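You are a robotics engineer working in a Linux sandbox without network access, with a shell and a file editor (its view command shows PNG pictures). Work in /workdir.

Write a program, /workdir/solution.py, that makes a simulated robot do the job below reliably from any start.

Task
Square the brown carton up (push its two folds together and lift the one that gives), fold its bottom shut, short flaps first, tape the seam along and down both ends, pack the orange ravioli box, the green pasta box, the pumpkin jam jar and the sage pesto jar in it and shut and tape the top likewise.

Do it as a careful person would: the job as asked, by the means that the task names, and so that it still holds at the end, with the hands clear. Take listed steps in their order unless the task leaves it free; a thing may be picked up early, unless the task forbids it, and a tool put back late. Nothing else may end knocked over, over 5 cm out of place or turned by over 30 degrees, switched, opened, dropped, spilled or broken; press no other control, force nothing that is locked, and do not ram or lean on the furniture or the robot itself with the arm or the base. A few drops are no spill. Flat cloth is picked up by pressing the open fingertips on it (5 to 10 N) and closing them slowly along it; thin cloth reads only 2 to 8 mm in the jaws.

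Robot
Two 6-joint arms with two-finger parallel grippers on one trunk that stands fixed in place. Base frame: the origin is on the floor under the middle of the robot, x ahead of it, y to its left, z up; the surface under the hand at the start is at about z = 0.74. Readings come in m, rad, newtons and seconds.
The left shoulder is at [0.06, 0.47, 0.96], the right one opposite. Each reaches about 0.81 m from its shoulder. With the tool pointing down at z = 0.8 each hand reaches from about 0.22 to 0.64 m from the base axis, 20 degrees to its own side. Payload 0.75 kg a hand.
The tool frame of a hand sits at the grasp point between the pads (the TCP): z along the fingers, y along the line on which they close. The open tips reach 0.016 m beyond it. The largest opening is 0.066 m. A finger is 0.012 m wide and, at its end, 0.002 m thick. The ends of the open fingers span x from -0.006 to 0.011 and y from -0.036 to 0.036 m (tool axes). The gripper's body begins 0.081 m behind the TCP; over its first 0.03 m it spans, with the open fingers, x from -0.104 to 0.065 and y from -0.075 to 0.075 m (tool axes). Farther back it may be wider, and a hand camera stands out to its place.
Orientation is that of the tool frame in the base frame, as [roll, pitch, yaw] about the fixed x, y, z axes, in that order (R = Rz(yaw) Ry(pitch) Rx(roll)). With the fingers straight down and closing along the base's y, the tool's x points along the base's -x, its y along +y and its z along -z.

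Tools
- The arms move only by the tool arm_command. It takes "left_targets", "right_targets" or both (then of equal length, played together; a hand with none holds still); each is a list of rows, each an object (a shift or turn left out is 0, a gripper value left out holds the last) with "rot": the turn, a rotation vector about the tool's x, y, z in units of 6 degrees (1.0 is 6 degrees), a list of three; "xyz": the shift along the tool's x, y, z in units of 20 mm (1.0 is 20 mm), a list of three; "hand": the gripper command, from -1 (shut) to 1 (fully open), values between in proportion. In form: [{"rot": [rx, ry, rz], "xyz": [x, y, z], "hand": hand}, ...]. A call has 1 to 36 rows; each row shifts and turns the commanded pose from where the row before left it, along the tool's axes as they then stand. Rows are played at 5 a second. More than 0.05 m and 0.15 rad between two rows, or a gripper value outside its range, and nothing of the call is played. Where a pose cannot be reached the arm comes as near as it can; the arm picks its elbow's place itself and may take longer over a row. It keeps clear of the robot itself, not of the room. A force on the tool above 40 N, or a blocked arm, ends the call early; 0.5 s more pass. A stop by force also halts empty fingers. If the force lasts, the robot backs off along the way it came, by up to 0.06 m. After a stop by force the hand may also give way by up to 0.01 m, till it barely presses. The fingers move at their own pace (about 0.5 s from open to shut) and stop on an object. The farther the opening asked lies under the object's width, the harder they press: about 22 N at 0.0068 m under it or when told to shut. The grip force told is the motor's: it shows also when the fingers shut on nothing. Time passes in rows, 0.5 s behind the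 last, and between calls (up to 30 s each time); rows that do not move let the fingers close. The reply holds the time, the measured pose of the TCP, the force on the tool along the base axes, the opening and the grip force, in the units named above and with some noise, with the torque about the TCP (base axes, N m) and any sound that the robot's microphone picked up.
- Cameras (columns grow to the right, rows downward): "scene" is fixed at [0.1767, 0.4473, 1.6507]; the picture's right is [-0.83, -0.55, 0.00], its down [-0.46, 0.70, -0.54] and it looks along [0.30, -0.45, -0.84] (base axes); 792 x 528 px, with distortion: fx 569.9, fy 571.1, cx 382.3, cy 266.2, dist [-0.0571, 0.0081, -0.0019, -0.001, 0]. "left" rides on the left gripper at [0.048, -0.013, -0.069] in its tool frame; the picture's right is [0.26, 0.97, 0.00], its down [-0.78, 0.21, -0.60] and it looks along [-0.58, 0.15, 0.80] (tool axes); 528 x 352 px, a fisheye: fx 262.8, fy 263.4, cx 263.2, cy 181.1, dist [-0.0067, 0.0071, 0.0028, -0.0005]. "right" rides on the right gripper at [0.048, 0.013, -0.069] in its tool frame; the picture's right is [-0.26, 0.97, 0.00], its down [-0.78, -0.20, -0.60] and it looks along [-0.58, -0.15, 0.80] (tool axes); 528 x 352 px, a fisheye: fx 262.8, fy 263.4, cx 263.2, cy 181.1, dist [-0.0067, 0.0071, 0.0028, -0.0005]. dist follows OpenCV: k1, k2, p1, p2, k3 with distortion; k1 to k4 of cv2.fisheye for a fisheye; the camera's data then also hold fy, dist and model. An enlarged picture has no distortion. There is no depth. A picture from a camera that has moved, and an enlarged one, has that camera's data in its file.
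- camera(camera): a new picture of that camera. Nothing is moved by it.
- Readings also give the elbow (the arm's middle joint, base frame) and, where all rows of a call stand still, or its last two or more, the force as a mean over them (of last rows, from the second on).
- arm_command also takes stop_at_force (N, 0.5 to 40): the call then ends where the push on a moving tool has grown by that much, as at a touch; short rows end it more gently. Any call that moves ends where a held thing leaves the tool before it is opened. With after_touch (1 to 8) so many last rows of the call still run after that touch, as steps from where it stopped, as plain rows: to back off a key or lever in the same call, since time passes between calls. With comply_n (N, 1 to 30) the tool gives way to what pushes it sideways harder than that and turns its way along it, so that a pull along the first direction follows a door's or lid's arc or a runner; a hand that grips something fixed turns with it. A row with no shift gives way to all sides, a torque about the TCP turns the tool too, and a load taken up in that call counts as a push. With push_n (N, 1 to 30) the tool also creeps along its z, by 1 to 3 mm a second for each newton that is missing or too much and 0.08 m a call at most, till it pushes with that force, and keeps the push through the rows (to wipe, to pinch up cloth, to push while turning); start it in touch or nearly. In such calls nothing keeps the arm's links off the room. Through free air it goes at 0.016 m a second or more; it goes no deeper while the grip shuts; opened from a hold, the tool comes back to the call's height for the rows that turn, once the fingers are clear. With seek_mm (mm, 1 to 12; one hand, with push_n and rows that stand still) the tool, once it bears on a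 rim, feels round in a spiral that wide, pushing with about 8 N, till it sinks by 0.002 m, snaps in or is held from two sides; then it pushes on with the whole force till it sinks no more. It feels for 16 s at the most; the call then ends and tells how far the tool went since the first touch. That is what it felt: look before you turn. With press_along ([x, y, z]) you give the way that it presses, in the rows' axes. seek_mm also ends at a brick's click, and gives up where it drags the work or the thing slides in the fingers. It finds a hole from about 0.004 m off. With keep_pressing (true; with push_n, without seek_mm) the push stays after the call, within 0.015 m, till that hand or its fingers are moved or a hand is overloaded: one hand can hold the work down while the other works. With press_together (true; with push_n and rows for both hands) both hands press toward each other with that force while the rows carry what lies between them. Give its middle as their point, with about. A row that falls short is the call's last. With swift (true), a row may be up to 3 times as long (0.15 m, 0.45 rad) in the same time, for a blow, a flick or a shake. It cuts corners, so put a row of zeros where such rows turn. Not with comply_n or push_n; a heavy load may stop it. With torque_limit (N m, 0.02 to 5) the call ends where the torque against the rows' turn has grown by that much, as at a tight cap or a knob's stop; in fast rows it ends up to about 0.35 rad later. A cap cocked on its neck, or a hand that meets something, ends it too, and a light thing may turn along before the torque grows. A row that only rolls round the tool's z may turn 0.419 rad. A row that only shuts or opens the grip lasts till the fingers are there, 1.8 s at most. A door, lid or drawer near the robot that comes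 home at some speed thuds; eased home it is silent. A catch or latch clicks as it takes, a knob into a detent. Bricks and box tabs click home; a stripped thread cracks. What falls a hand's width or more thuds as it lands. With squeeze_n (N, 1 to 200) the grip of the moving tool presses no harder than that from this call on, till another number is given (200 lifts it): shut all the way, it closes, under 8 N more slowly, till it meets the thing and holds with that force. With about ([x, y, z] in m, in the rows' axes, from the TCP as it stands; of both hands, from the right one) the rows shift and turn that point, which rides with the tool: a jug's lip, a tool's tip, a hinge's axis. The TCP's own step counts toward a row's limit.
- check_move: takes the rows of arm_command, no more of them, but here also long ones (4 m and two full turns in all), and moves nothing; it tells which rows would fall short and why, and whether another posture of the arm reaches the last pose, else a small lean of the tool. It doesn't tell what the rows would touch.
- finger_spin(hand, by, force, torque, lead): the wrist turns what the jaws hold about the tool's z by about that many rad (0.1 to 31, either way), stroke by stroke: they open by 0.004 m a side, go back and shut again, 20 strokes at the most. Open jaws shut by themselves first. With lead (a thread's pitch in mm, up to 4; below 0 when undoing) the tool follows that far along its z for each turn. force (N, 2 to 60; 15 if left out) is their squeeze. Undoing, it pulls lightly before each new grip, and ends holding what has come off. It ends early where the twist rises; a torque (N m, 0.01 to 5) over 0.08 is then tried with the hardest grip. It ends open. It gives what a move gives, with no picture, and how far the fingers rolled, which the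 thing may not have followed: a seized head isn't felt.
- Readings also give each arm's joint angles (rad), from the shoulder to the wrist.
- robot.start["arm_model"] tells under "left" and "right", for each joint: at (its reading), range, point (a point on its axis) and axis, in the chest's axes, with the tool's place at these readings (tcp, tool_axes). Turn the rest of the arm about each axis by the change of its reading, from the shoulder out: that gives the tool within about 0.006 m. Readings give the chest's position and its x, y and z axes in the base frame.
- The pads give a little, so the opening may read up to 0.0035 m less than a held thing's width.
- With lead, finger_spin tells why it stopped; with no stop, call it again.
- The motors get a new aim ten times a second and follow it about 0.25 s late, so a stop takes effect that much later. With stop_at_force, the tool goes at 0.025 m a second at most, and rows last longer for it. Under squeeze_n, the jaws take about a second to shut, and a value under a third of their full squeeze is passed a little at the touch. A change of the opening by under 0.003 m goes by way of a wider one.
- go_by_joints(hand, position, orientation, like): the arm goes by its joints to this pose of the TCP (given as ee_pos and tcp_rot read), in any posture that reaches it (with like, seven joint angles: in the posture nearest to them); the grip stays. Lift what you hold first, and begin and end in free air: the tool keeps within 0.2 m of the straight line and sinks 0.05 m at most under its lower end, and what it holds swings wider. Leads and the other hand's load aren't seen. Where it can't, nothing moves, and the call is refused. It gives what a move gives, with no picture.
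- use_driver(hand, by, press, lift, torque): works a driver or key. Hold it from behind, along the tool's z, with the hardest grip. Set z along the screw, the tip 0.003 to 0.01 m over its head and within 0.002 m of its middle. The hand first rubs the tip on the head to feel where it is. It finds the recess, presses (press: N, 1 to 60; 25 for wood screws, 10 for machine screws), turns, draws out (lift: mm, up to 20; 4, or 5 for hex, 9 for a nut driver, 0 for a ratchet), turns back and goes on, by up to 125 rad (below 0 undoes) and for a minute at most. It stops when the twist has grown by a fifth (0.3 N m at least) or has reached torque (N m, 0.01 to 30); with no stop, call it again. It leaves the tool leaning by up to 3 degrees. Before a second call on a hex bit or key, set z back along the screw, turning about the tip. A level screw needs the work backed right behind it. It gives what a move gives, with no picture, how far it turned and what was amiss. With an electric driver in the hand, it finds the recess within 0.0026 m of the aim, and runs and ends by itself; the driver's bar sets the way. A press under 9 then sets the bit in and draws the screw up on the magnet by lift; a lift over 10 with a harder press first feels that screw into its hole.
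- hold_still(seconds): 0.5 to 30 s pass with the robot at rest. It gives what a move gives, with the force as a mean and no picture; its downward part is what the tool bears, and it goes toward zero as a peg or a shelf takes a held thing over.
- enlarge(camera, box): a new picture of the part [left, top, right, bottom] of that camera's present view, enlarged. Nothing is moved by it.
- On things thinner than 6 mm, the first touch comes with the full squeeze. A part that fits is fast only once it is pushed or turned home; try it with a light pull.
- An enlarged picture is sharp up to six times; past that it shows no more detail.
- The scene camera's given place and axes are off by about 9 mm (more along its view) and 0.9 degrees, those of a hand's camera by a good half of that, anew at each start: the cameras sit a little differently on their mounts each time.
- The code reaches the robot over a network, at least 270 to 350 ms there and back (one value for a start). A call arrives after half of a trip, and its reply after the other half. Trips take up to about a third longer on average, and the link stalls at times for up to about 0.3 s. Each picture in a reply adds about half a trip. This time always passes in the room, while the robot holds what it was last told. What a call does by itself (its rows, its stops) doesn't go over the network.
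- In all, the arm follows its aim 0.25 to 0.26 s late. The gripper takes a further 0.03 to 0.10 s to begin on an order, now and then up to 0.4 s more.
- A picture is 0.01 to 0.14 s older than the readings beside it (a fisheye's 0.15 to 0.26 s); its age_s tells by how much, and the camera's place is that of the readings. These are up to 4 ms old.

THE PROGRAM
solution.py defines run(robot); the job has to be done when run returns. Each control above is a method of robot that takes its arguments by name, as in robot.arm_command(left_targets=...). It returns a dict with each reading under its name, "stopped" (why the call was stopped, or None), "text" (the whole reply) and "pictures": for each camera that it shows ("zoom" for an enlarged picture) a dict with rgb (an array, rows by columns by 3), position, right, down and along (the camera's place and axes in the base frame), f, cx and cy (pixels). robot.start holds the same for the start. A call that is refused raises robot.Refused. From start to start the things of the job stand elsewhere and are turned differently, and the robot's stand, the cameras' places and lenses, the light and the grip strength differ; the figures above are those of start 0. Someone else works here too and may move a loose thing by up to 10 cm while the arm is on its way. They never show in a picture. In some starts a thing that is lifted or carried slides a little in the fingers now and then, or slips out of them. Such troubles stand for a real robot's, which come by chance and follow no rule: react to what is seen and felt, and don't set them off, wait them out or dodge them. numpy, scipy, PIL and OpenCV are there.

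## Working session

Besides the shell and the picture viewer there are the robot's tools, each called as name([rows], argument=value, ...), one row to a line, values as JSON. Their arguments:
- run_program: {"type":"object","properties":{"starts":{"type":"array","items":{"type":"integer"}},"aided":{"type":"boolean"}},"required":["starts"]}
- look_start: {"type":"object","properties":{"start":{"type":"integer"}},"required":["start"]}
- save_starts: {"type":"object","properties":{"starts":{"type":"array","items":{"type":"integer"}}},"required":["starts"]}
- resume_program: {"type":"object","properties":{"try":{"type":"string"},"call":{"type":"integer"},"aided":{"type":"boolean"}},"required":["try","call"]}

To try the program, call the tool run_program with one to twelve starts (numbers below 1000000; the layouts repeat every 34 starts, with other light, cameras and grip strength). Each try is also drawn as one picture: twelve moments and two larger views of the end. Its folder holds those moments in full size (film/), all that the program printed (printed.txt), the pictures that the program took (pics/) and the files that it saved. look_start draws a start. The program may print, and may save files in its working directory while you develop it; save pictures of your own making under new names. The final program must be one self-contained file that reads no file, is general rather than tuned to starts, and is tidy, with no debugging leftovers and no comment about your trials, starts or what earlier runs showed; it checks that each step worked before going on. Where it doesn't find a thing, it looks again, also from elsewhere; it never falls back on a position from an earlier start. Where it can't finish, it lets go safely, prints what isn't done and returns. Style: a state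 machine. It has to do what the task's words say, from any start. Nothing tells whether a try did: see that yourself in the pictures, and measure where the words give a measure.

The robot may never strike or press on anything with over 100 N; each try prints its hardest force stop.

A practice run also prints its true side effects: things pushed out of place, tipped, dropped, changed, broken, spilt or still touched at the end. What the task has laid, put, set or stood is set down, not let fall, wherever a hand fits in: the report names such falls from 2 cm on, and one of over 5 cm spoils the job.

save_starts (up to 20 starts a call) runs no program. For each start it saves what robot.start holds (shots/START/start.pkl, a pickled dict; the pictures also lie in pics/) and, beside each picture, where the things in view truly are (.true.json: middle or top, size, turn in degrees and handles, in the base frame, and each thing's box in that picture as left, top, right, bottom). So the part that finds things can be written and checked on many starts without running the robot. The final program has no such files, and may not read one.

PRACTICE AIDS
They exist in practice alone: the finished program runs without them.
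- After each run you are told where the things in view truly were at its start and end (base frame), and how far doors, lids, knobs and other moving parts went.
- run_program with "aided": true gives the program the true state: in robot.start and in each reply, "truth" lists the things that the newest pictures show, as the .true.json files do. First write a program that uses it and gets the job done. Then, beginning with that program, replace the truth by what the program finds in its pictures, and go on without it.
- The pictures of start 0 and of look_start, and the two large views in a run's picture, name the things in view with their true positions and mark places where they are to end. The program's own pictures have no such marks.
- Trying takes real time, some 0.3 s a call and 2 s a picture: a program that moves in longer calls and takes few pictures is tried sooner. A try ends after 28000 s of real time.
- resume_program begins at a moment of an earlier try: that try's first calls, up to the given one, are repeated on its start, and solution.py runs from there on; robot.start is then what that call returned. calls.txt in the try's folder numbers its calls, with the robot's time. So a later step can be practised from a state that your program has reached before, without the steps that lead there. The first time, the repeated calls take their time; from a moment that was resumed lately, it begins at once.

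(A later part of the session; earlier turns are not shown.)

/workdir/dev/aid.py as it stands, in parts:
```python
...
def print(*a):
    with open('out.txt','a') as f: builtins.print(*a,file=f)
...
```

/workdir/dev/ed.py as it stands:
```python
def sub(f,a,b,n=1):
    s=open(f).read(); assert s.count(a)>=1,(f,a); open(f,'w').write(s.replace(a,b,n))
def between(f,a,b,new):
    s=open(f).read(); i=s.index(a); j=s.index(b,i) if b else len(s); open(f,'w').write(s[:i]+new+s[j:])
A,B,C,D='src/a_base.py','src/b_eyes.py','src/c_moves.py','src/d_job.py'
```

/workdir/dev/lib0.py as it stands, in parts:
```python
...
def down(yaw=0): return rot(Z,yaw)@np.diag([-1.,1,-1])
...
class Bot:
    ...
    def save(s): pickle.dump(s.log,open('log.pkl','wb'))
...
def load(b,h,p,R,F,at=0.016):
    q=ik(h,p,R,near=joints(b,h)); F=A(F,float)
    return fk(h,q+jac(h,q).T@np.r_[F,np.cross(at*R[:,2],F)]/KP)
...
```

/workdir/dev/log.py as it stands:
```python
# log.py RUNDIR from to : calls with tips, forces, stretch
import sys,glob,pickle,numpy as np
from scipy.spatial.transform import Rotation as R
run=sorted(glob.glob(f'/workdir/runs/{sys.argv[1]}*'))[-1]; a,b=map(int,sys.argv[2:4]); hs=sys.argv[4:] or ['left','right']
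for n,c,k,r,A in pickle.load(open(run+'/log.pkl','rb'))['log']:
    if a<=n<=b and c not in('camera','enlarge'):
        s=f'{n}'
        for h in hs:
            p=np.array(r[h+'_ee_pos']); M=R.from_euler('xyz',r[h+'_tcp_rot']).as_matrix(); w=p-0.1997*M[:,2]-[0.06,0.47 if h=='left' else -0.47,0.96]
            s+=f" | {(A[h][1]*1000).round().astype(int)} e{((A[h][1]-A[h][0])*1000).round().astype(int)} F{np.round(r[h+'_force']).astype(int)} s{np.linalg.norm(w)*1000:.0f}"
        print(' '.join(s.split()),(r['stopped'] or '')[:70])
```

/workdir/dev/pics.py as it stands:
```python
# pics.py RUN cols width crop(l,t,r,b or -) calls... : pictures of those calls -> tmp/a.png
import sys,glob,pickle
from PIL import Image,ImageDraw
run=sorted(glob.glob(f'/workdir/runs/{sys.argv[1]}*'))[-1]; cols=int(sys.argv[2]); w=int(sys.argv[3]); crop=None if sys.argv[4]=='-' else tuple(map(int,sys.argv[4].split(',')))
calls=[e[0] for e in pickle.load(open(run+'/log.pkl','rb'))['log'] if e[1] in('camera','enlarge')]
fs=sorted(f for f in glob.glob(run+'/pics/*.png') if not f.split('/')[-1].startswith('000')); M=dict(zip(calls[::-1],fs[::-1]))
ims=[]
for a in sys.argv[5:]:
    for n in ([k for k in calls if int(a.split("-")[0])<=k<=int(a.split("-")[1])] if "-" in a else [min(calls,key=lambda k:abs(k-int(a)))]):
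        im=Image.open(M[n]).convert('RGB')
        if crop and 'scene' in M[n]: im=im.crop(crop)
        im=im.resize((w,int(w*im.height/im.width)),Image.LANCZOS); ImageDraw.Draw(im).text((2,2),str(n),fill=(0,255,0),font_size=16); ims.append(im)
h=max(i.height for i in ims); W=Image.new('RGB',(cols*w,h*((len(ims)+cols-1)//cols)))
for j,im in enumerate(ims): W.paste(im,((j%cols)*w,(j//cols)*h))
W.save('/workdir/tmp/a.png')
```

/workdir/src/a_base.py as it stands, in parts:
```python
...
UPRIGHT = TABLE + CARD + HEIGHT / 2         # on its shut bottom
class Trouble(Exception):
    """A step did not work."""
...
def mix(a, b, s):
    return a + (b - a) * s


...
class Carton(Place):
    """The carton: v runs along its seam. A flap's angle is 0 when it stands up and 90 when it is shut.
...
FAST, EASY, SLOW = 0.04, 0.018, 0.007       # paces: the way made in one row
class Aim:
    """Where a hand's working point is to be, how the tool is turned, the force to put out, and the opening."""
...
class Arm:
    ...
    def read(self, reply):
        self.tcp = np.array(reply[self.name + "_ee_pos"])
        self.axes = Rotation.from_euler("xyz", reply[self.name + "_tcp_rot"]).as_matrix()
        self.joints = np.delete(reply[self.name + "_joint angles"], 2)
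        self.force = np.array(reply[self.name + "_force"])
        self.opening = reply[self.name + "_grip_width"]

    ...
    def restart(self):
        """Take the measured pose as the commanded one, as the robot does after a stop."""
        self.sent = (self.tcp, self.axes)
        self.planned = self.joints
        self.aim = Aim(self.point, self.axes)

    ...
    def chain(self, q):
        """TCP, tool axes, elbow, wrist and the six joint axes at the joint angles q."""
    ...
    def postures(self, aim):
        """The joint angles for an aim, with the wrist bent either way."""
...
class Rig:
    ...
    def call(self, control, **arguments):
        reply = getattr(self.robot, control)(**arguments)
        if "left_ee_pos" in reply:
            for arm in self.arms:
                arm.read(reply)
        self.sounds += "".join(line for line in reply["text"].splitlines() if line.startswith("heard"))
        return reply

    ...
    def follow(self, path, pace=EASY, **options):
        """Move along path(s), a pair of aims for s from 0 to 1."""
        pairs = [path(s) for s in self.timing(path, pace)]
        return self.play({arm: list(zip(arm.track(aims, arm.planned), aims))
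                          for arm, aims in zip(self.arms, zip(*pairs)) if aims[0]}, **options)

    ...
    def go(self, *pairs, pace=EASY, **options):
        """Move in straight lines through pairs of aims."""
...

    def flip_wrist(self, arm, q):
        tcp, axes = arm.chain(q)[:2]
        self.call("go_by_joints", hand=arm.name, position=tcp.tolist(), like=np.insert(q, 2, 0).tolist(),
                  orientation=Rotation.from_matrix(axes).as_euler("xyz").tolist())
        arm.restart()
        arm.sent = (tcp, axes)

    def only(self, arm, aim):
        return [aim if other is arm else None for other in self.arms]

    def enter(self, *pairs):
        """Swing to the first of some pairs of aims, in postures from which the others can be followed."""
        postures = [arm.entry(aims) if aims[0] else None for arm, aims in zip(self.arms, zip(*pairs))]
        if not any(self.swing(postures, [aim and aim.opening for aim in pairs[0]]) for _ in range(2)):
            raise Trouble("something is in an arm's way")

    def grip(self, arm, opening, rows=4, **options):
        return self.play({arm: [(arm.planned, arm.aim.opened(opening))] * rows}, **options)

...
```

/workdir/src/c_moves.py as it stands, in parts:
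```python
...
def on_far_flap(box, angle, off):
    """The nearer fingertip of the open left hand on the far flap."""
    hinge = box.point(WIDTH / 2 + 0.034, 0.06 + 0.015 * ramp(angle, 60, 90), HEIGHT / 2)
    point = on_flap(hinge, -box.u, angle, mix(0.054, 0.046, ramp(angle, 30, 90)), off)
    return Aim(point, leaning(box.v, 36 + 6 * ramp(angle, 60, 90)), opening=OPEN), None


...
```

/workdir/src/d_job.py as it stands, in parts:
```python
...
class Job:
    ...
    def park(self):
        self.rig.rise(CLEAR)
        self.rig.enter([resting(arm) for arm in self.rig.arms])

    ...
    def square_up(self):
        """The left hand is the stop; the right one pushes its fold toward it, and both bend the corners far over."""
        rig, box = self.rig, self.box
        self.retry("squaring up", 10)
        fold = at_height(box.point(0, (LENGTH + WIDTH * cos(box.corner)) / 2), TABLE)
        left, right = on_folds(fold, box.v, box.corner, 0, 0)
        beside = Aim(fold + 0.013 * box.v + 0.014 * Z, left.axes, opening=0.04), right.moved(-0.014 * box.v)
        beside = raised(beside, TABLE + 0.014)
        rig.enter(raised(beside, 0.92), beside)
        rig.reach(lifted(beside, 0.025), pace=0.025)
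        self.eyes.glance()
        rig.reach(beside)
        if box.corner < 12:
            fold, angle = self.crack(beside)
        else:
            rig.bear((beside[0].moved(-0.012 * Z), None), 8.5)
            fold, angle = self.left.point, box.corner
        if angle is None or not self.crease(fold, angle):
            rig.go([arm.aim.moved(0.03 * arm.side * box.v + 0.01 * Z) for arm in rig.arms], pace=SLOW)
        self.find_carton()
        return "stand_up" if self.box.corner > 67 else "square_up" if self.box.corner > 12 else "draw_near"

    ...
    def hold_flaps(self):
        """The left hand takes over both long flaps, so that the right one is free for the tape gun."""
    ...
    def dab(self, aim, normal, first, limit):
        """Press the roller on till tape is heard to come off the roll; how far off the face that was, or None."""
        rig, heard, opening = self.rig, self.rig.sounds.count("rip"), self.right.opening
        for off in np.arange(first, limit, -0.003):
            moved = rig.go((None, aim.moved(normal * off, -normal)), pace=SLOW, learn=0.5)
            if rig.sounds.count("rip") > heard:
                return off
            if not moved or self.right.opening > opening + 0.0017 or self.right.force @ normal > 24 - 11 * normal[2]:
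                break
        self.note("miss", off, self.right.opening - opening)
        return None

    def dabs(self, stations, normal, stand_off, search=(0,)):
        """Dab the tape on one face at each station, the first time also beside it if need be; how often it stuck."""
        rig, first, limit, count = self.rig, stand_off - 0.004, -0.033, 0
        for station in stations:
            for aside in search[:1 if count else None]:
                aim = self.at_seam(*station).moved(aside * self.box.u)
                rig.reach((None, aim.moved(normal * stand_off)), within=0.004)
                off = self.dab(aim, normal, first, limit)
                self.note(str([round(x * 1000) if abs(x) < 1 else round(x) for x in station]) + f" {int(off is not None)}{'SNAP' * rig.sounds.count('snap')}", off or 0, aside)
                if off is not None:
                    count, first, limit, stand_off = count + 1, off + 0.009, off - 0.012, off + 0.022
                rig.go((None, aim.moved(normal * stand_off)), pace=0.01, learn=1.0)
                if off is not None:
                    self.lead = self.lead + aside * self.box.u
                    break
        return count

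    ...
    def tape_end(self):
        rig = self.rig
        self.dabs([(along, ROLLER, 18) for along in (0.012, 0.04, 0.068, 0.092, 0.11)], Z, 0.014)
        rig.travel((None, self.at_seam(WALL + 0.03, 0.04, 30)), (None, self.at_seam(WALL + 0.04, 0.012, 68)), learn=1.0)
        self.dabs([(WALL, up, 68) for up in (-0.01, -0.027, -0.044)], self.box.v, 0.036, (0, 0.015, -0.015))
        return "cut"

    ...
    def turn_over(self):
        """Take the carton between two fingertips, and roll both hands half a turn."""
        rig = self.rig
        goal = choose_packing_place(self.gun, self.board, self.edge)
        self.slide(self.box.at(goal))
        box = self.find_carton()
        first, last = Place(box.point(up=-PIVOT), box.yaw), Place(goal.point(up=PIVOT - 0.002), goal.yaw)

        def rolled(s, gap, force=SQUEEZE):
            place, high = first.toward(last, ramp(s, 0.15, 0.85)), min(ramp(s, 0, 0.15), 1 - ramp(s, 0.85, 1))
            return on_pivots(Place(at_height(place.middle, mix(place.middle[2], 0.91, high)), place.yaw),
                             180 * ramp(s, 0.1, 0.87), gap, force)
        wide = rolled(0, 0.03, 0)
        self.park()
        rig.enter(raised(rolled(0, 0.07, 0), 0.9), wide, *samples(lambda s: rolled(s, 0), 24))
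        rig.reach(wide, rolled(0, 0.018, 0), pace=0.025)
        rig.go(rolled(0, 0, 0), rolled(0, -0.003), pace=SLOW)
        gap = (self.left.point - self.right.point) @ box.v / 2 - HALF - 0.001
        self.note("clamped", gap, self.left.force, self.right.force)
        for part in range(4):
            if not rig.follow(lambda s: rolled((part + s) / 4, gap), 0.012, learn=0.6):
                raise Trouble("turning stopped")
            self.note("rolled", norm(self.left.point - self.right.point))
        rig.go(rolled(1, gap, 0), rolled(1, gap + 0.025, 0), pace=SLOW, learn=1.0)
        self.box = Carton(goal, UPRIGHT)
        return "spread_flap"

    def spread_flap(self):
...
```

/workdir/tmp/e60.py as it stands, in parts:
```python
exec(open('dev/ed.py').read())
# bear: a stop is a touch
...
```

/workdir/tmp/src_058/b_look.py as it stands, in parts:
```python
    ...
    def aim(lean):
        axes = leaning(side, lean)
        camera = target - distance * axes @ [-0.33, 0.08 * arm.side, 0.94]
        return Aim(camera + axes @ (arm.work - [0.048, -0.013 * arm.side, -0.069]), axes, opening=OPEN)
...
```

```bash
cd /workdir
for s in 3 5 9 14 23 0 1 27; do echo "#### $s"; grep -v "^== \|planted\|\] fold\|heard: rip'\|  carton\|goal\|span" runs/060_start$s/out.txt | sed -n '/eased/,/\] cut/p' | sed 's/  \[ *[0-9]* -[0-9]* *[0-9]*\] [0-9]* t[0-9]*$//; s/|.*//; s/slip \[[^]]*\]//; s/ tw [^ ]*//; s/roller//; s/rake/r/; s/\] \([01]\)/] \1/' | grep -v "bent\|astride\|swung\|down\|pushed\|above\|gun" | sed 's/^\[[0-9]*\] //' | tr -s ' ' | cut -c1-105 | awk '{ if ($0 ~ /, 12, 18\] 1/) {n=split($0,a,"[][]"); printf "%s;", a[4]} else print }' ; done
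```

```text
#### 3
eased [-5. 7. 2.] [-0. -0. 6.] lw=121 
clamped 60 [-3. -2. 7.] [-23 -24 0] lbf=80 lw=88 rbf=78 
held 60 [ 0. 0. 11.] [-22 -23 -3] btf=2 lbf=82 lw=88 rbf=81 
held 58 [ 1. 2. 11.] [-22 -24 -10] lbf=88 lw=88 rbf=86 
held 58 [ 1. 1. 19.] [-22 -23 -12] lw=88 rbf=88 
held 58 [ 2. -0. 27.] [-22 -23 -14] fbf=-2 lw=88 
far [-6 4 0] fbf=10 lbf=99 lw=88 rbf=98 
near [-1 0 6] btf=-2 ftf=4 lw=88 
lead [-10 0 15] [ 9 -143 8] r -56 F[ 8 -11 -6]
[-126, -42, -55] 1 3 0 [ -2 -126 -44] r -54 F[ 8 -17 -7]
[-126, -25, -55] 1 3 0 [ -2 -126 -27] r -53 F[ 9 -19 -5]
[-126, -9, -55] 1 3 0 [ -1 -126 -13] r -54 F[ 9 -20 -6]
lead [-18 0 -1] [ 8 -114 57] r 21 F[ -8 0 -10]
 -1 -115 10; 7 -80 14;lead [-22 0 -3] [ 2 -54 30] r 20 F[ 7 -1 -1]
 2 -58 14; 4 -29 13;lead [-22 0 -4] [ 0 -28 31] r 20 F[ -9 0 -10]
 4 -4 15; 4 21 15;11 53 15;14 75 15; 6 90 15;[126, -10, 68] 1 2 0 [ 4 129 0] r 68 F[ 5 14 -7]
[126, -27, 68] 1 -4 0 [ 5 130 -24] r 66 F[ 5 16 -7]
[126, -44, 68] 1 -1 0 [ 4 129 -41] r 67 F[ 4 16 -8]
 ! 427 ['heard: snap'] 
cut [ -2 164 116] r 20 F[ 1 2 -9]
#### 5
eased [ 1. -2. 3.] [-4. -3. -4.] lw=99 
clamped 65 [2. 2. 6.] [-25 -22 4] lbf=76 lw=87 rbf=79 
held 63 [1. 1. 8.] [-25 -22 0] lbf=80 lw=87 rbf=83 
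held 61 [2. 2. 7.] [-26 -22 -10] lbf=87 lw=87 
held 61 [2. 2. 7.] [-26 -22 -17] lbf=93 lw=87 rbf=96 
held 62 [ 1. 0. 10.] [-26 -22 -21] fbf=2 lbf=96 lw=87 rbf=98 
far [-6 0 10] fbf=5 ftf=5 lbf=98 rbf=102 
near [-1 0 7] btf=3 ftf=4 lw=91 
lead [-15 0 -18] [ 15 -154 47] r -59 F[ 6 -5 -4]
[-126, -42, -55] 1 -9 0 [ 5 -128 -44] r -57 F[ 7 -16 -8]
[-126, -25, -55] 1 -12 0 [ 4 -128 -28] r -57 F[ 7 -15 -7]
[-126, -9, -55] 1 -15 0 [ 4 -129 -12] r -57 F[ 8 -17 -7]
lead [7 0 8] [-23 -97 16] r 14 F[0 1 0]
-11 -89 13;-10 -65 12;lead [19 0 8] [-13 -40 30] r 14 F[-6 -3 -9]
 4 -42 13; 4 -15 13;lead [19 0 9] [ 0 -14 31] r 14 F[3 2 0]
 2 6 13; 3 34 12; 3 62 13; 6 84 13; 8 98 14;miss 23 0 [ 8 129 -20] r 64 F[ 9 25 -3]
[126, -10, 68] 0 0 0 [ 8 129 -20] r 64 F[ 9 25 -3]
miss 26 0 [ 22 129 -28] r 64 F[11 25 -4]
[126, -10, 68] 0 0 15 [ 22 129 -28] r 64 F[11 25 -4]
[126, -10, 68] 1 20 -15 [ -8 129 -27] r 62 F[10 23 -5]
[126, -27, 68] 1 23 0 [-10 129 -46] r 62 F[10 22 -6]
miss 14 1 [-14 128 -66] r 60 F[ 9 22 -6]
[126, -44, 68] 0 0 0 [-12 128 -66] r 60 F[ 9 22 -6]
 ! 394 ['heard: snap'] 
cut [-15 179 97] r 12 F[ 0 1 -10]
#### 9
eased [ 9. 11. 4.] [ -2. -10. 19.] lw=91 
 ! 62 [] stopped in row 5 (left hand): the arm was blocked (hand on something outside); the command
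clamped 65 [-2. -2. 3.] [-25 -24 7] lbf=77 lw=87 rbf=77 
held 64 [-1. -0. 11.] [-25 -23 4] btf=2 lbf=80 lw=87 rbf=79 
held 61 [-1. 0. 9.] [-24 -23 -7] btf=2 lbf=88 lw=87 
held 60 [ 1. 1. 17.] [-24 -23 -12] fbf=-2 lw=87 rbf=92 
held 60 [ 0. 1. 26.] [-23 -21 -13] bbf=3 fbf=-3 ftf=-2 lbf=92 lw=87 rbf=93 
far [-6 3 -3] fbf=8 lbf=100 lw=88 rbf=100 
near [ 0 -1 4] lw=87 
 ! 242 [] stopped in row 3 (left hand): the force on the tool passed its limit at 40 N (the readings
TROUBLE the long flaps are not shut
#### 14
eased [ 2. -2. 4.] [-5. -4. -4.] lw=88 
clamped 58 [-3. -4. 5.] [-26 -22 -4] lbf=81 lw=87 rbf=79 
held 58 [ 1. -0. 12.] [-25 -21 -4] btf=2 lbf=81 lw=87 rbf=79 
held 57 [ 1. 0. 14.] [-25 -20 -8] btf=2 lbf=84 lw=87 rbf=82 
held 55 [1. 3. 9.] [-27 -22 -19] lbf=92 lw=87 
held 56 [ 2. 0. 12.] [-27 -22 -22] fbf=3 lbf=95 lw=87 rbf=94 
far [-8 3 1] fbf=6 ftf=2 lbf=98 lw=88 rbf=97 
near [ 0 2 11] btf=3 lw=88 
lead [ -4 0 -27] [ 4 -142 60] r -63 F[-7 13 -6]
[-126, -42, -55] 1 3 0 [ 7 -128 -43] r -61 F[ 6 -15 -8]
[-126, -25, -55] 1 0 0 [ 6 -127 -26] r -61 F[ 8 -18 -7]
[-126, -9, -55] 1 0 0 [ 7 -127 -11] r -61 F[ 8 -17 -7]
lead [11 0 13] [ -11 -116 6] r 18 F[-3 -4 8]
 3 -88 13; 1 -64 13;lead [16 0 13] [ -7 -41 24] r 12 F[4 3 1]
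 -1 -44 13; -2 -19 13;lead [19 0 14] [ -4 -17 31] r 12 F[-2 0 -1]
 2 3 13; 3 30 13; 4 58 13; 7 80 13;miss -5 0 [10 96 14] r 13 F[7 7 5]
[110, 12, 18] 0 0 0 [10 96 14] r 13 F[7 7 5]
 ! 361 ['heard: snap, rip'] 
[126, -10, 68] 1SNAP 20 0 [-12 128 -26] r 58 F[ 6 19 -6]
[126, -27, 68] 1SNAP 26 0 [-14 129 -47] r 58 F[ 8 20 -6]
miss 17 1 [-15 129 -65] r 56 F[ 8 18 -6]
[126, -44, 68] 0SNAP 0 0 [-15 129 -65] r 56 F[ 8 18 -6]
 ! 380 ['heard: snap'] 
cut [ -7 171 98] r 12 F[ 1 2 -9]
#### 23
eased [ 0. -1. 3.] [ 2. -1. 1.] lw=83 
clamped 59 [ 2. 1. 10.] [-25 -23 -1] lbf=79 lw=87 rbf=78 
held 59 [ 5. 4. 17.] [-23 -22 -2] btf=3 ftf=-2 lbf=79 lw=87 rbf=78 
held 58 [ 4. 3. 20.] [-23 -22 -4] btf=3 ftf=-2 lbf=82 lw=87 rbf=80 
held 56 [ 1. -1. 24.] [-23 -21 -8] btf=3 ftf=-2 lbf=84 lw=87 rbf=83 
held 55 [-0. -1. 23.] [-23 -22 -17] btf=2 fbf=4 lbf=93 lw=87 rbf=92 
far [-7 2 1] fbf=8 ftf=2 lbf=98 lw=87 rbf=98 
near [0 2 9] lbf=96 lw=87 rbf=97 
lead [ -2 0 -10] [ 3 -145 40] r -59 F[-1 4 -7]
[-126, -42, -55] 1 0 0 [ 3 -127 -39] r -58 F[ 7 -17 -6]
[-126, -25, -55] 1 0 0 [ 2 -127 -27] r -57 F[ 8 -16 -7]
[-126, -9, -55] 1 -3 0 [ 3 -127 -11] r -57 F[ 8 -19 -5]
lead [7 0 8] [ -9 -104 19] r 15 F[7 1 0]
 1 -96 12;miss -4 0 [ 0 -73 22] r 16 F[1 0 2]
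[-68, 12, 18] 0 0 0 [ 0 -73 21] r 16 F[1 0 2]
lead [8 0 8] [ -1 -48 28] r 15 F[10 2 2]
 2 -49 12; 2 -25 13;lead [8 0 7] [ -1 -20 31] r 15 F[1 0 2]
 3 -2 13; 1 26 13; 7 51 13; 9 76 14;miss -11 0 [ 4 93 14] r 17 F[-4 -1 1]
[110, 12, 18] 0 0 0 [ 4 93 14] r 17 F[-4 -1 1]
[126, -10, 68] 1 17 0 [-16 129 -11] r 64 F[ 8 18 -6]
[126, -27, 68] 1 20 0 [-17 129 -30] r 64 F[ 8 19 -7]
[126, -44, 68] 1 17 0 [-18 130 -46] r 64 F[ 6 19 -7]
 ! 373 ['heard: snap'] 
cut [-20 165 109] r 16 F[ 1 2 -10]
#### 0
eased [ 2. -2. 3.] [-8. -4. -3.] lw=96 
clamped 64 [-6. -3. 3.] [-28 -21 4] lbf=79 lw=87 rbf=74 
held 63 [-0. 1. 8.] [-27 -20 1] btf=2 lbf=81 lw=87 rbf=76 
held 60 [0. 1. 7.] [-26 -20 -7] btf=2 lbf=88 lw=88 rbf=82 
held 59 [1. 2. 6.] [-27 -21 -17] lbf=96 lw=88 
held 60 [2. 3. 9.] [-26 -22 -22] lbf=99 lw=87 rbf=94 
far [-12 -3 7] fbf=4 ftf=3 lbf=101 lw=88 rbf=96 
near [-1 1 6] btf=2 ftf=2 lw=88 
lead [ 0 0 -9] [ 0 -150 40] r -58 F[ 0 0 -3]
[-126, -42, -55] 1 -6 0 [ 4 -127 -45] r -56 F[ 9 -18 -7]
[-126, -25, -55] 1 -9 0 [ 4 -127 -29] r -56 F[ 9 -19 -6]
[-126, -9, -55] 1 -9 0 [ 2 -127 -14] r -56 F[ 10 -18 -6]
lead [10 0 8] [ -11 -101 22] r 15 F[-1 -2 -6]
 -1 -94 13; -5 -67 13;lead [17 0 7] [ -8 -42 31] r 14 F[ 0 -1 -2]
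 2 -45 12; -1 -17 12;lead [19 0 8] [ -1 -19 30] r 14 F[2 1 1]
-1 10 13;-5 34 12;-1 61 12; 0 85 12; 2 100 14;miss 5 2 [-12 129 -28] r 58 F[ 7 16 -6]
[126, -10, 68] 0 0 0 [-12 128 -28] r 58 F[ 7 16 -6]
[126, -10, 68] 1 -1 15 [ 2 127 -34] r 56 F[ 9 18 -6]
[126, -27, 68] 1 -4 0 [ 1 128 -52] r 55 F[ 8 17 -6]
miss -13 1 [ -5 130 -73] r 53 F[ 9 17 -7]
[126, -44, 68] 0 0 0 [ -5 130 -73] r 53 F[ 9 17 -7]
 ! 402 ['heard: snap'] 
cut [ 21 171 102] r 14 F[ 1 1 -10]
#### 1
eased [ 1. -3. 3.] [-1. -3. -2.] lw=93 
clamped 61 [3. 3. 9.] [-22 -25 -1] lbf=82 lw=88 rbf=78 
held 60 [3. 4. 9.] [-22 -25 -3] lbf=83 lw=88 rbf=80 
held 59 [1. 3. 9.] [-22 -25 -8] lbf=88 lw=88 rbf=84 
held 58 [1. 1. 6.] [-21 -27 -18] lbf=96 
held 59 [ 1. 1. 10.] [-22 -27 -22] fbf=2 lbf=98 rbf=94 
far [-5 2 2] fbf=3 ftf=2 lbf=100 rbf=96 
near [-2 -2 2] btf=-2 ftf=4 
lead [-14 0 -8] [ 16 -159 39] r -54 F[ 3 -4 -2]
[-126, -42, -55] 1 -18 0 [ 5 -128 -48] r -53 F[ 9 -21 -6]
[-126, -25, -55] 1 -15 0 [ 5 -128 -30] r -53 F[ 11 -22 -7]
[-126, -9, -55] 1 -15 0 [ 2 -127 -16] r -53 F[ 9 -21 -6]
lead [-4 0 -2] [ -9 -106 32] r 18 F[ 9 -3 1]
 3 -100 13; 1 -73 14;lead [-2 0 -1] [ -5 -42 27] r 17 F[10 -1 -1]
 4 -47 14; 1 -21 14;lead [2 0 1] [ -3 -20 28] r 17 F[0 0 1]
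-1 6 14; 0 34 14; 5 60 14; 5 84 14; 3 100 15;[126, -10, 68] 1 20 0 [ -1 133 -20] r 66 F[ 5 15 -6]
[126, -27, 68] 1 23 0 [ -1 132 -37] r 66 F[ 5 16 -7]
miss 14 0 [ -1 132 -56] r 65 F[ 5 14 -8]
[126, -44, 68] 0 0 0 [ -1 131 -56] r 65 F[ 5 14 -8]
 ! 389 ['heard: snap'] 
cut [ 1 174 103] r 17 F[ 2 1 -9]
#### 27
eased [ 2. -1. 2.] [-6. -6. 1.] 
clamped 66 [-3. -2. 1.] [-22 -27 8] lbf=69 lw=88 rbf=78 
held 64 [1. 0. 7.] [-21 -27 4] btf=2 lbf=71 lw=88 rbf=80 
held 61 [ 1. -1. 10.] [-21 -26 -3] btf=2 lbf=77 lw=88 rbf=86 
held 60 [2. 3. 7.] [-21 -26 -16] lbf=88 lw=88 rbf=98 
held 60 [ 2. -0. 11.] [-21 -26 -21] fbf=2 lbf=92 lw=88 rbf=101 
far [-6 1 2] fbf=3 ftf=2 lbf=94 rbf=103 
near [-1 0 5] ftf=3 
lead [-7 0 -2] [ 7 -147 35] r -56 F[ 2 -1 -4]
[-126, -42, -55] 1 -6 0 [ 2 -128 -44] r -54 F[ 9 -20 -6]
[-126, -25, -55] 1 -6 0 [ 3 -127 -29] r -54 F[ 9 -18 -6]
[-126, -9, -55] 1 -3 0 [ 1 -128 -14] r -55 F[ 10 -20 -5]
lead [-4 0 4] [ -2 -106 30] r 18 F[10 -3 1]
 0 -103 13;miss -22 0 [ -1 -76 13] r 18 F[-1 -1 10]
[-68, 12, 18] 0 0 0 [ -1 -76 13] r 18 F[-1 -1 10]
lead [-1 0 5] [ -3 -48 27] r 17 F[9 0 0]
 0 -49 13;miss -5 0 [ 0 -24 14] r 17 F[ 6 -1 2]
[-16, 12, 18] 0 0 0 [ 0 -24 14] r 17 F[ 6 -1 2]
lead [-1 0 5] [ 0 -23 28] r 18 F[1 1 1]
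 2 4 14; 0 31 14; 2 59 14; 7 79 14;miss -5 0 [ 7 98 15] r 17 F[1 1 2]
[110, 12, 18] 0 0 0 [ 7 98 15] r 17 F[1 1 2]
[126, -10, 68] 1 11 0 [ 7 131 -11] r 66 F[ 7 16 -6]
[126, -27, 68] 1 14 0 [ 9 131 -28] r 66 F[ 6 16 -7]
[126, -44, 68] 1 14 0 [ 8 131 -46] r 65 F[ 5 16 -7]
 ! 379 ['heard: snap'] 
cut [ 6 169 109] r 18 F[ 1 1 -9]
```

```bash
cd /workdir && grep -n "  ! " runs/060_start3/out.txt runs/060_start0/out.txt | grep -v heard | cut -c1-170; grep -A14 "deep" runs/060_start3/out.txt | cut -c1-150 | head -24; sed -n '/\] near/,$p' runs/060_start9/out.txt | cut -c1-160; python3 dev/log.py 060_start9 234 244 left; sed -n '/\] cut/,$p' runs/060_start3/out.txt | cut -c1-150;  python3 - <<'EOF'
import pickle
for e in pickle.load(open('/workdir/runs/060_start23/log.pkl','rb'))['log'][-2:]: print(e[0],e[1],e[3]['left_joint angles'],e[3]['right_joint angles'],e[3]['left_ee_pos'],e[3]['right_ee_pos'])
EOF
```

```text
runs/060_start3/out.txt:11:  ! 53 [] stopped in row 4 (left hand): the force on the tool passed its limit at 54 N (the readings
runs/060_start3/out.txt:111:  ! 473 [] stopped in row 6 (left hand): the force on the tool passed its limit at 40 N (the readings
runs/060_start0/out.txt:97:  ! 406 [] stopped in row 2 (left hand): the force on the tool passed its limit at 40 N (the readings
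[47] deep 170  lw=135 | [ 375 -126  910] -2 t63 e [9 3 8] [11 -8 14]
  ! 53 [] stopped in row 4 (left hand): the force on the tool passed its limit at 54 N (the readings
[54] eased [-5.  7.  2.] [-0. -0.  6.]  lw=121 | [374 -84 896] -3 t49 e [0 0 0] [0 0 0]
   carton [368 -38 816] -5 off [-11  24] -1 76 [0 0 0 0]
== square_up done [62] 186s  lw=76 | [368 -38 816] -5 t0
[68] astride 30  lw=76 | [368 -38 816] -5 t0 e [-1 -2  1] [0 2 0]
[73] swung 2  bbf=-2 lw=74 | [ 359 -164  907] 16 t92 e [-1 -2  4] [-1  4  0]
[76] down  bbf=5 btf=4 lw=74 | [ 369 -165  876] 15 t94 e [-1 -2  4] [ 6 -1 23]
== stand_up done [77] 214s  bbf=5 btf=4 lw=74 | [ 369 -165  876] 15 t94
   carton [ 363 -169  866] 15 off [-2 -4] 0 74 [1 1 0 0]
   carton [ 356 -151  866] 43 off [ 1 -1] 0 75 [-1  1  0  0]
[103] pushed  lw=97 | [ 374 -172  868] 43 t89 e [-1 -2  3] [0 1 3]
   carton [ 376 -168  866] 43 off [ 9 -2] 0 95 [-1 -1  0  0]
[118] pushed  lw=82 | [ 387 -179  867] 44 t90 e [ 0 -2  2] [ 0  0 -5]
   carton [ 386 -180  866] 44 off [ 6 -7] 0 82 [ 1 -1  0  0]
[233] near [ 0 -1  4]  lw=87 | [ 358 -159  867] 45 t90 e [-8  3 -2] [ 0 -1 -2]
== fold_near_flap done [233] 454s  lw=87 | [ 358 -159  867] 45 t90
[238] above  bbf=53 lw=88 | [ 359 -160  866] 45 t90 e [-1  1 -5] [ 1 -2 -3]
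  ! 242 [] stopped in row 3 (left hand): the force on the tool passed its limit at 40 N (the readings
   carton [ 358 -160  866] 45 off [-2 -3] 0 88 [78 75 89 89]
TROUBLE the long flaps are not shut
234 | [381 -49 964] e[ -6 -3 -10] F[ 7 -14 0] s522 
235 | [328 -77 970] e[0 0 5] F[ 1 -2 5] s504 
236 | [327 -76 961] e[-1 1 -5] F[-1 6 0] s502 
237 | [327 -76 960] e[-1 1 -5] F[1 0 2] s502 
239 | [315 -90 960] e[3 2 4] F[-3 15 -2] s508 
240 | [317 -94 958] e[11 5 14] F[-2 20 9] s509 
241 | [318 -97 953] e[14 4 25] F[ 1 24 21] s508 
242 | [308 -94 916] e[ 4 7 -11] F[ 4 5 21] s505 stopped in row 3 (left hand): the force on the tool passed its limit a
243 | [317 -92 926] e[ 9 2 11] F[ 0 -3 0] s505 
244 | [317 -92 927] e[ 9 2 12] F[ 0 -2 2] s505 
[428] cut roller [ -2 164 116] rake 20 tw 21,101 slip [-6 -3  1] F[ 1  2 -9]  [ 348 -172  866] 48 t90
== cut done [428] 704s  lw=88 | [ 348 -172  866] 48 t90
[433] over  | [ 348 -173  866] 48 t90 e [-10  -6   2] [ 5 -4  6]
[438] nose  | [ 348 -173  866] 48 t90 e [-11  -6   2] [ 4  1 10]
[440] laid  | [ 348 -173  866] 48 t90 e [-12  -6   2] [9 4 7]
   gun [-13  48   0] 50 0
   carton [ 348 -172  866] 48 off [-8  1] 1 88 [90 90 90 90]
== return_gun done [450] 746s  lw=88 | [ 348 -172  866] 48 t90
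[456] clamped -1  lw=88 | [ 346 -176  867] 49 t90 e [-6 -2  1] [-3 -7 -7]
[460] slid  lw=88 | [ 392 -188  866] 10 t90 e [0 1 4] [ 2 -3  2]
   carton [ 392 -187  866] 10 off [ 7 -2] 2 88 [90 90 90 90]
  ! 473 [] stopped in row 6 (left hand): the force on the tool passed its limit at 40 N (the readings
[474] clamped 6 [-900  600 -100] [-1100  -900  -200]  lw=88 | [ 397 -194  866] 12 t90 e [0 0 0] [0 0 0]
[476] rolled 245  lw=88 | [ 370 -202  957] 12 t55 e [-5 -5 36] [-1 -6  0]
[478] rolled 242  lw=88 | [ 343 -198  925] 13 t3 e [ 3 -1  3] [ 2 -3  4]
[480] rolled 236  lw=88 | [ 352 -196  872] 13 t83 e [ 5 -3 -2] [-3  0 -4]
[482] rolled 240  lw=88 | [ 353 -196  793] 14 t90 e [ 3 -2  9] [-3 -2 10]
== turn_over done [483] 815s  lw=88 | [ 353 -196  793] 14 t90
   carton [ 353 -197  792] 14 off [-32 -12] 6 88 [0 1 0 0]
[499] spread  btf=-2 ftf=-109 lw=88 | [ 352 -194  793] 16 t89 e [11  3 -4] [ 3 -1  3]
== spread_flap done [502] 852s  btf=-2 ftf=-109 lw=88 | [ 352 -194  793] 16 t89
   carton [ 344 -198  793] 15 off [-9 -1] 1 88 [ -1 -66   0   0]
== spread_flap done [507] 856s  ftf=-66 lw=88 | [ 344 -198  793] 15 t90
427 arm_command [0.92, 0.738, 0.0, 1.621, -1.187, -0.468, -0.712] [-0.145, 0.524, 0.0, 2.004, 0.981, 1.203, -0.941] [0.3615, -0.0632, 0.8264] [0.4106, -0.3648, 0.8266]
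428 arm_command [0.913, 0.384, 0.0, 1.436, -2.203, -0.56, 0.431] [-0.164, 0.094, 0.0, 1.806, 0.881, 1.602, -0.438] [0.3636, -0.0623, 1.0393] [0.4051, -0.3711, 1.0375]
```

```bash
cd /workdir && cat > tmp/e61.py <<'EOF'
exec(open('dev/ed.py').read())
between(A,"    def flip_wrist(self","    def only(self",'''    def flip_wrist(self, arm, q):
        """Bend the wrist the other way, on the way to a posture or, failing that, farther off to the arm's own side."""
        aside = Aim([0.33, 0.3 * arm.side, 1.08], arm.aim.axes)
        for attempt in range(3):
            goal = q if attempt < 2 else min(arm.postures(aside), key=lambda other: -other[4] * q[4])
            tcp, axes = arm.chain(goal)[:2]
            try:
                self.call("go_by_joints", hand=arm.name, position=tcp.tolist(), like=np.insert(goal, 2, 0).tolist(),
                          orientation=Rotation.from_matrix(axes).as_euler("xyz").tolist())
            except self.robot.Refused:
                self.go(self.only(arm, aside), pace=FAST, learn=1.0)
                continue
            arm.restart()
            arm.sent = (tcp, axes)
            return
        raise Trouble("a wrist cannot be turned round")

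''')
sub(D,'''        rig, box = self.rig, self.box
        rig.follow(lambda s: on_far_flap(box, mix(90, 35, s)''','''        rig, box = self.rig, self.box
        rig.grip(self.right, 0.02)
        rig.follow(lambda s: on_far_flap(box, mix(90, 35, s)''')
sub(D,"count + 1, off + 0.009, off - 0.012, off + 0.022","count + 1, off + 0.009, off - 0.021, off + 0.022")
sub(D,"self.right.force @ normal > 24 - 11 * normal[2]","self.right.force @ normal > 27 - 16 * normal[2]")
sub(D,"self.right.opening > opening + 0.0017","self.right.opening > opening + 0.002")
sub(D,"for up in (-0.01, -0.027, -0.044)]","for up in (-0.004, -0.021, -0.038)]")
sub(D,"(0.012, 0.04, 0.068, 0.092, 0.11)]","(0.012, 0.04, 0.068, 0.092, 0.112)]")
sub(D,"        self.box = Carton(goal, UPRIGHT)\n","        self.box = Carton(goal, UPRIGHT)\n        self.park()\n")
EOF
python3 tmp/e61.py; grep -n "Refused" dev/fake.py; cat > dev/index.py <<'EOF'
# index of pictures with truth: pics(run) -> list of dict(call,cam,file,state,truth,reply)
import glob,pickle,json,numpy as np
from PIL import Image
def pics(run):
    L=pickle.load(open(run+'/log.pkl','rb')); log=L['log']; snap=L['snap']
    es=[e for e in log if e[1] in('camera','enlarge')]
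    fs=sorted((f for f in glob.glob(run+'/pics/*.png') if not f.split('/')[-1].startswith('000')),key=lambda f:int(f.split('/')[-1].split('_')[0]))
    out=[]; byn={e[0]:e for e in log}
    for e,f in zip(es[::-1],fs[::-1]):
        st=[s for s in snap if s[0]<e[0]][-1]; n=e[0]
        while n in byn and 'left_ee_pos' not in byn[n][3]: n-=1
        out.append(dict(run=run,call=e[0],cam=e[2]['camera'],file=f,state=st[1],memory=st[2],truth={t['name']:t for t in e[3].get('truth',[])},reply=byn[n][3] if n in byn else None))
    return out[::-1]
def picture(f):
    d=json.load(open(f[:-4]+'.json')); d['rgb']=np.array(Image.open(f).convert('RGB')); return d
EOF
python3 - <<'EOF'
exec(open('/workdir/dev/index.py').read())
P=pics('/workdir/runs/060_start5')
print([(p['call'],p['cam'][0],p['state']) for p in P if p['cam']!='scene'])
print({k:v for k,v in picture(P[0]['file']).items() if k!='rgb'})
EOF
du -sh runs; df -h /workdir | tail -1
```

```text
6:    class Refused(Exception): pass
[(3, 'l', 'survey'), (4, 'r', 'survey'), (7, 'l', 'survey'), (8, 'r', 'survey'), (19, 'l', 'draw_near'), (20, 'r', 'draw_near'), (26, 'l', 'square_up'), (27, 'r', 'square_up'), (64, 'l', 'square_up'), (65, 'r', 'square_up'), (82, 'l', 'line_up'), (83, 'r', 'line_up'), (93, 'l', 'line_up'), (94, 'r', 'line_up'), (107, 'l', 'line_up'), (108, 'r', 'line_up'), (123, 'l', 'fold_short_flap'), (124, 'r', 'fold_short_flap'), (140, 'l', 'fold_short_flap'), (141, 'r', 'fold_short_flap'), (174, 'r', 'fold_far_flap'), (202, 'r', 'hold_flaps'), (205, 'r', 'fetch_gun'), (208, 'r', 'fetch_gun'), (215, 'r', 'fetch_gun'), (222, 'l', 'tape_start'), (264, 'l', 'tape_start'), (287, 'l', 'tape_start'), (306, 'l', 'tape_start'), (412, 'r', 'return_gun'), (415, 'l', 'return_gun'), (416, 'r', 'return_gun'), (431, 'l', 'turn_over'),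 (432, 'r', 'turn_over'), (454, 'l', 'spread_flap'), (455, 'r', 'spread_flap'), (472, 'l', 'spread_flap'), (473, 'r', 'spread_flap')]
{'position': [0.2134, 0.0751, 1.1415], 'right': [0.7569, 0.6494, -0.0729], 'down': [0.404, -0.3773, 0.8333], 'along': [0.5136, -0.6602, -0.548], 'f': 262.8, 'cx': 263.2, 'cy': 181.1, 'fy': 263.4, 'dist': [-0.0067, 0.0071, 0.0028, -0.0005], 'model': 'fisheye', 'age_s': 0.22}
3.1G	runs
/dev/vda        252G  4.6G   77G   6% /
```

```bash
cd /workdir && python3 dev/pics.py 060_start5 3 528 - 3 4 5 7 8 64 65 66 93 94 141 142
```

```text
(no output)
```

View /workdir/tmp/a.png

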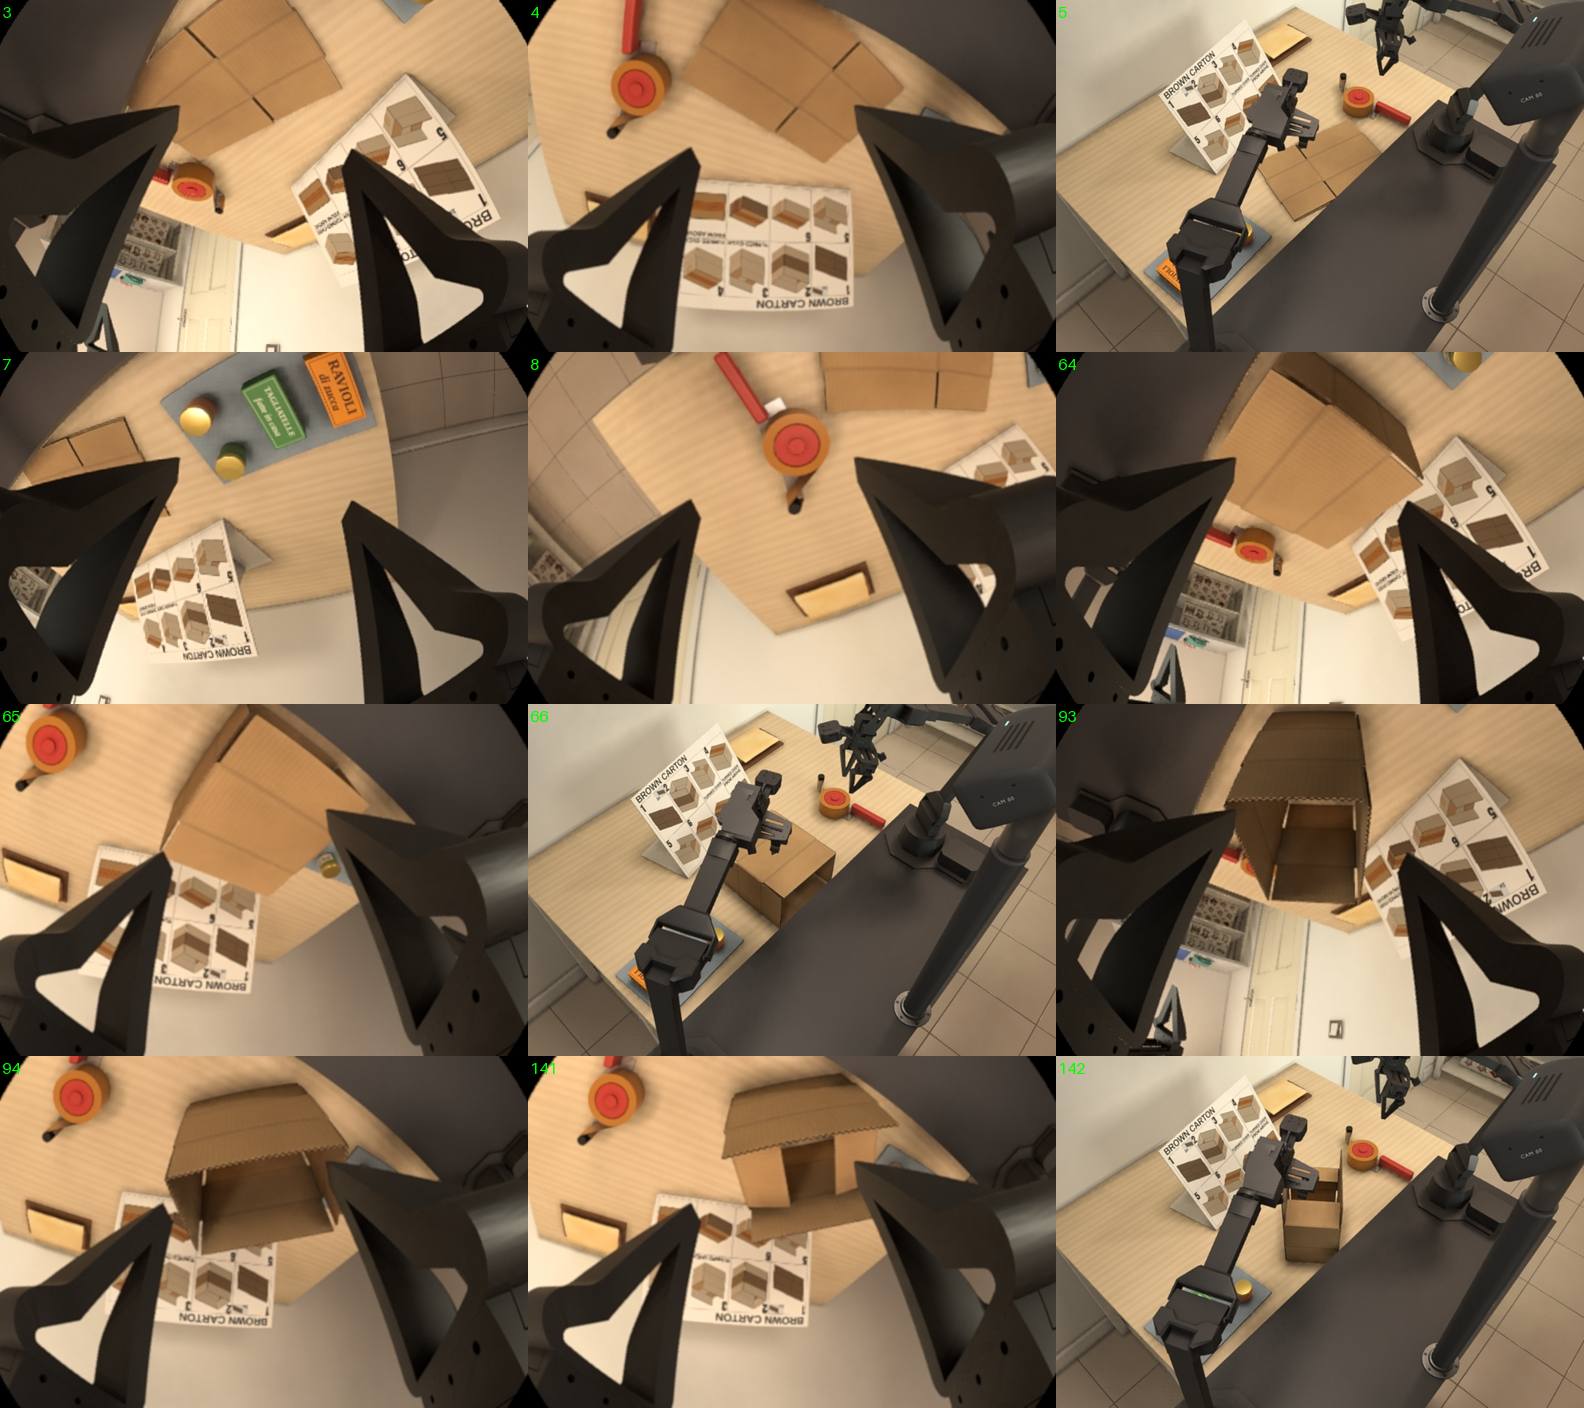

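```bash
cd /workdir && sed -i 's/^    class Refused(Exception): pass/    class Refused(Exception): pass/' dev/fake.py && cat > tmp/t.py <<'EOF'
exec(open('/workdir/dev/index.py').read())
import cv2
rows=[]
for run,calls in (('060_start5',(4,65,94)),('060_start14',None),('060_start27',None),('060_start0',None),('060_start9',None)):
    P=[p for p in pics('/workdir/runs/'+run) if p['cam']!='scene']
    sel=[P[1]]+[[p for p in P if p['state']=='square_up'][-2]]+[[p for p in P if p['state']=='fold_short_flap'][-1]]
    row=[]
    for p in sel:
        im=picture(p['file'])['rgb'].astype(np.float32); l=np.log(cv2.GaussianBlur(im,(0,0),1.0)+4)
        c=l[...,0]-l[...,2]; g=l[...,0]-l[...,1]; L=l.mean(2)
        m=(L[:150]>4.5)&(c[:150]>0.2); h,e=np.histogram(c[:150][m],np.arange(0.2,1.4,0.02)); k=e[np.argmax(h)]+0.01
        print(run,p['call'],p['cam'],'mode',round(k,2),np.median(im[:150][m&(abs(c[:150]-k)<0.03)],0))
        row.append(cv2.applyColorMap(np.clip((c-k+0.3)/0.9*255,0,255).astype(np.uint8),cv2.COLORMAP_TURBO)[:230,80:450,::-1])
    rows.append(np.hstack(row))
Image.fromarray(np.vstack(rows)).save('/workdir/tmp/a.png')
EOF
python3 tmp/t.py
```

```text
060_start5 4 right mode 0.55 [218. 174. 124.]
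060_start5 64 left mode 0.79 [184. 133.  82.]
060_start5 141 right mode 0.55 [238. 190. 135.]
060_start14 4 right mode 0.39 [253. 220. 169.]
060_start14 48 left mode 0.77 [202. 146.  92.]
060_start14 143 right mode 0.41 [250. 216. 165.]
060_start27 4 right mode 0.41 [196. 168. 128.]
060_start27 51 left mode 0.67 [192. 148.  96.]
060_start27 129 right mode 0.41 [208. 178. 136.]
060_start0 4 right mode 0.35 [170. 148. 120.]
060_start0 61 left mode 0.41 [187. 154. 123.]
060_start0 142 right mode 0.35 [173. 150. 120.]
060_start9 4 right mode 0.45 [213. 184. 135.]
060_start9 66 left mode 0.51 [229. 186. 136.]
060_start9 182 right mode 0.45 [228. 197. 144.]
```

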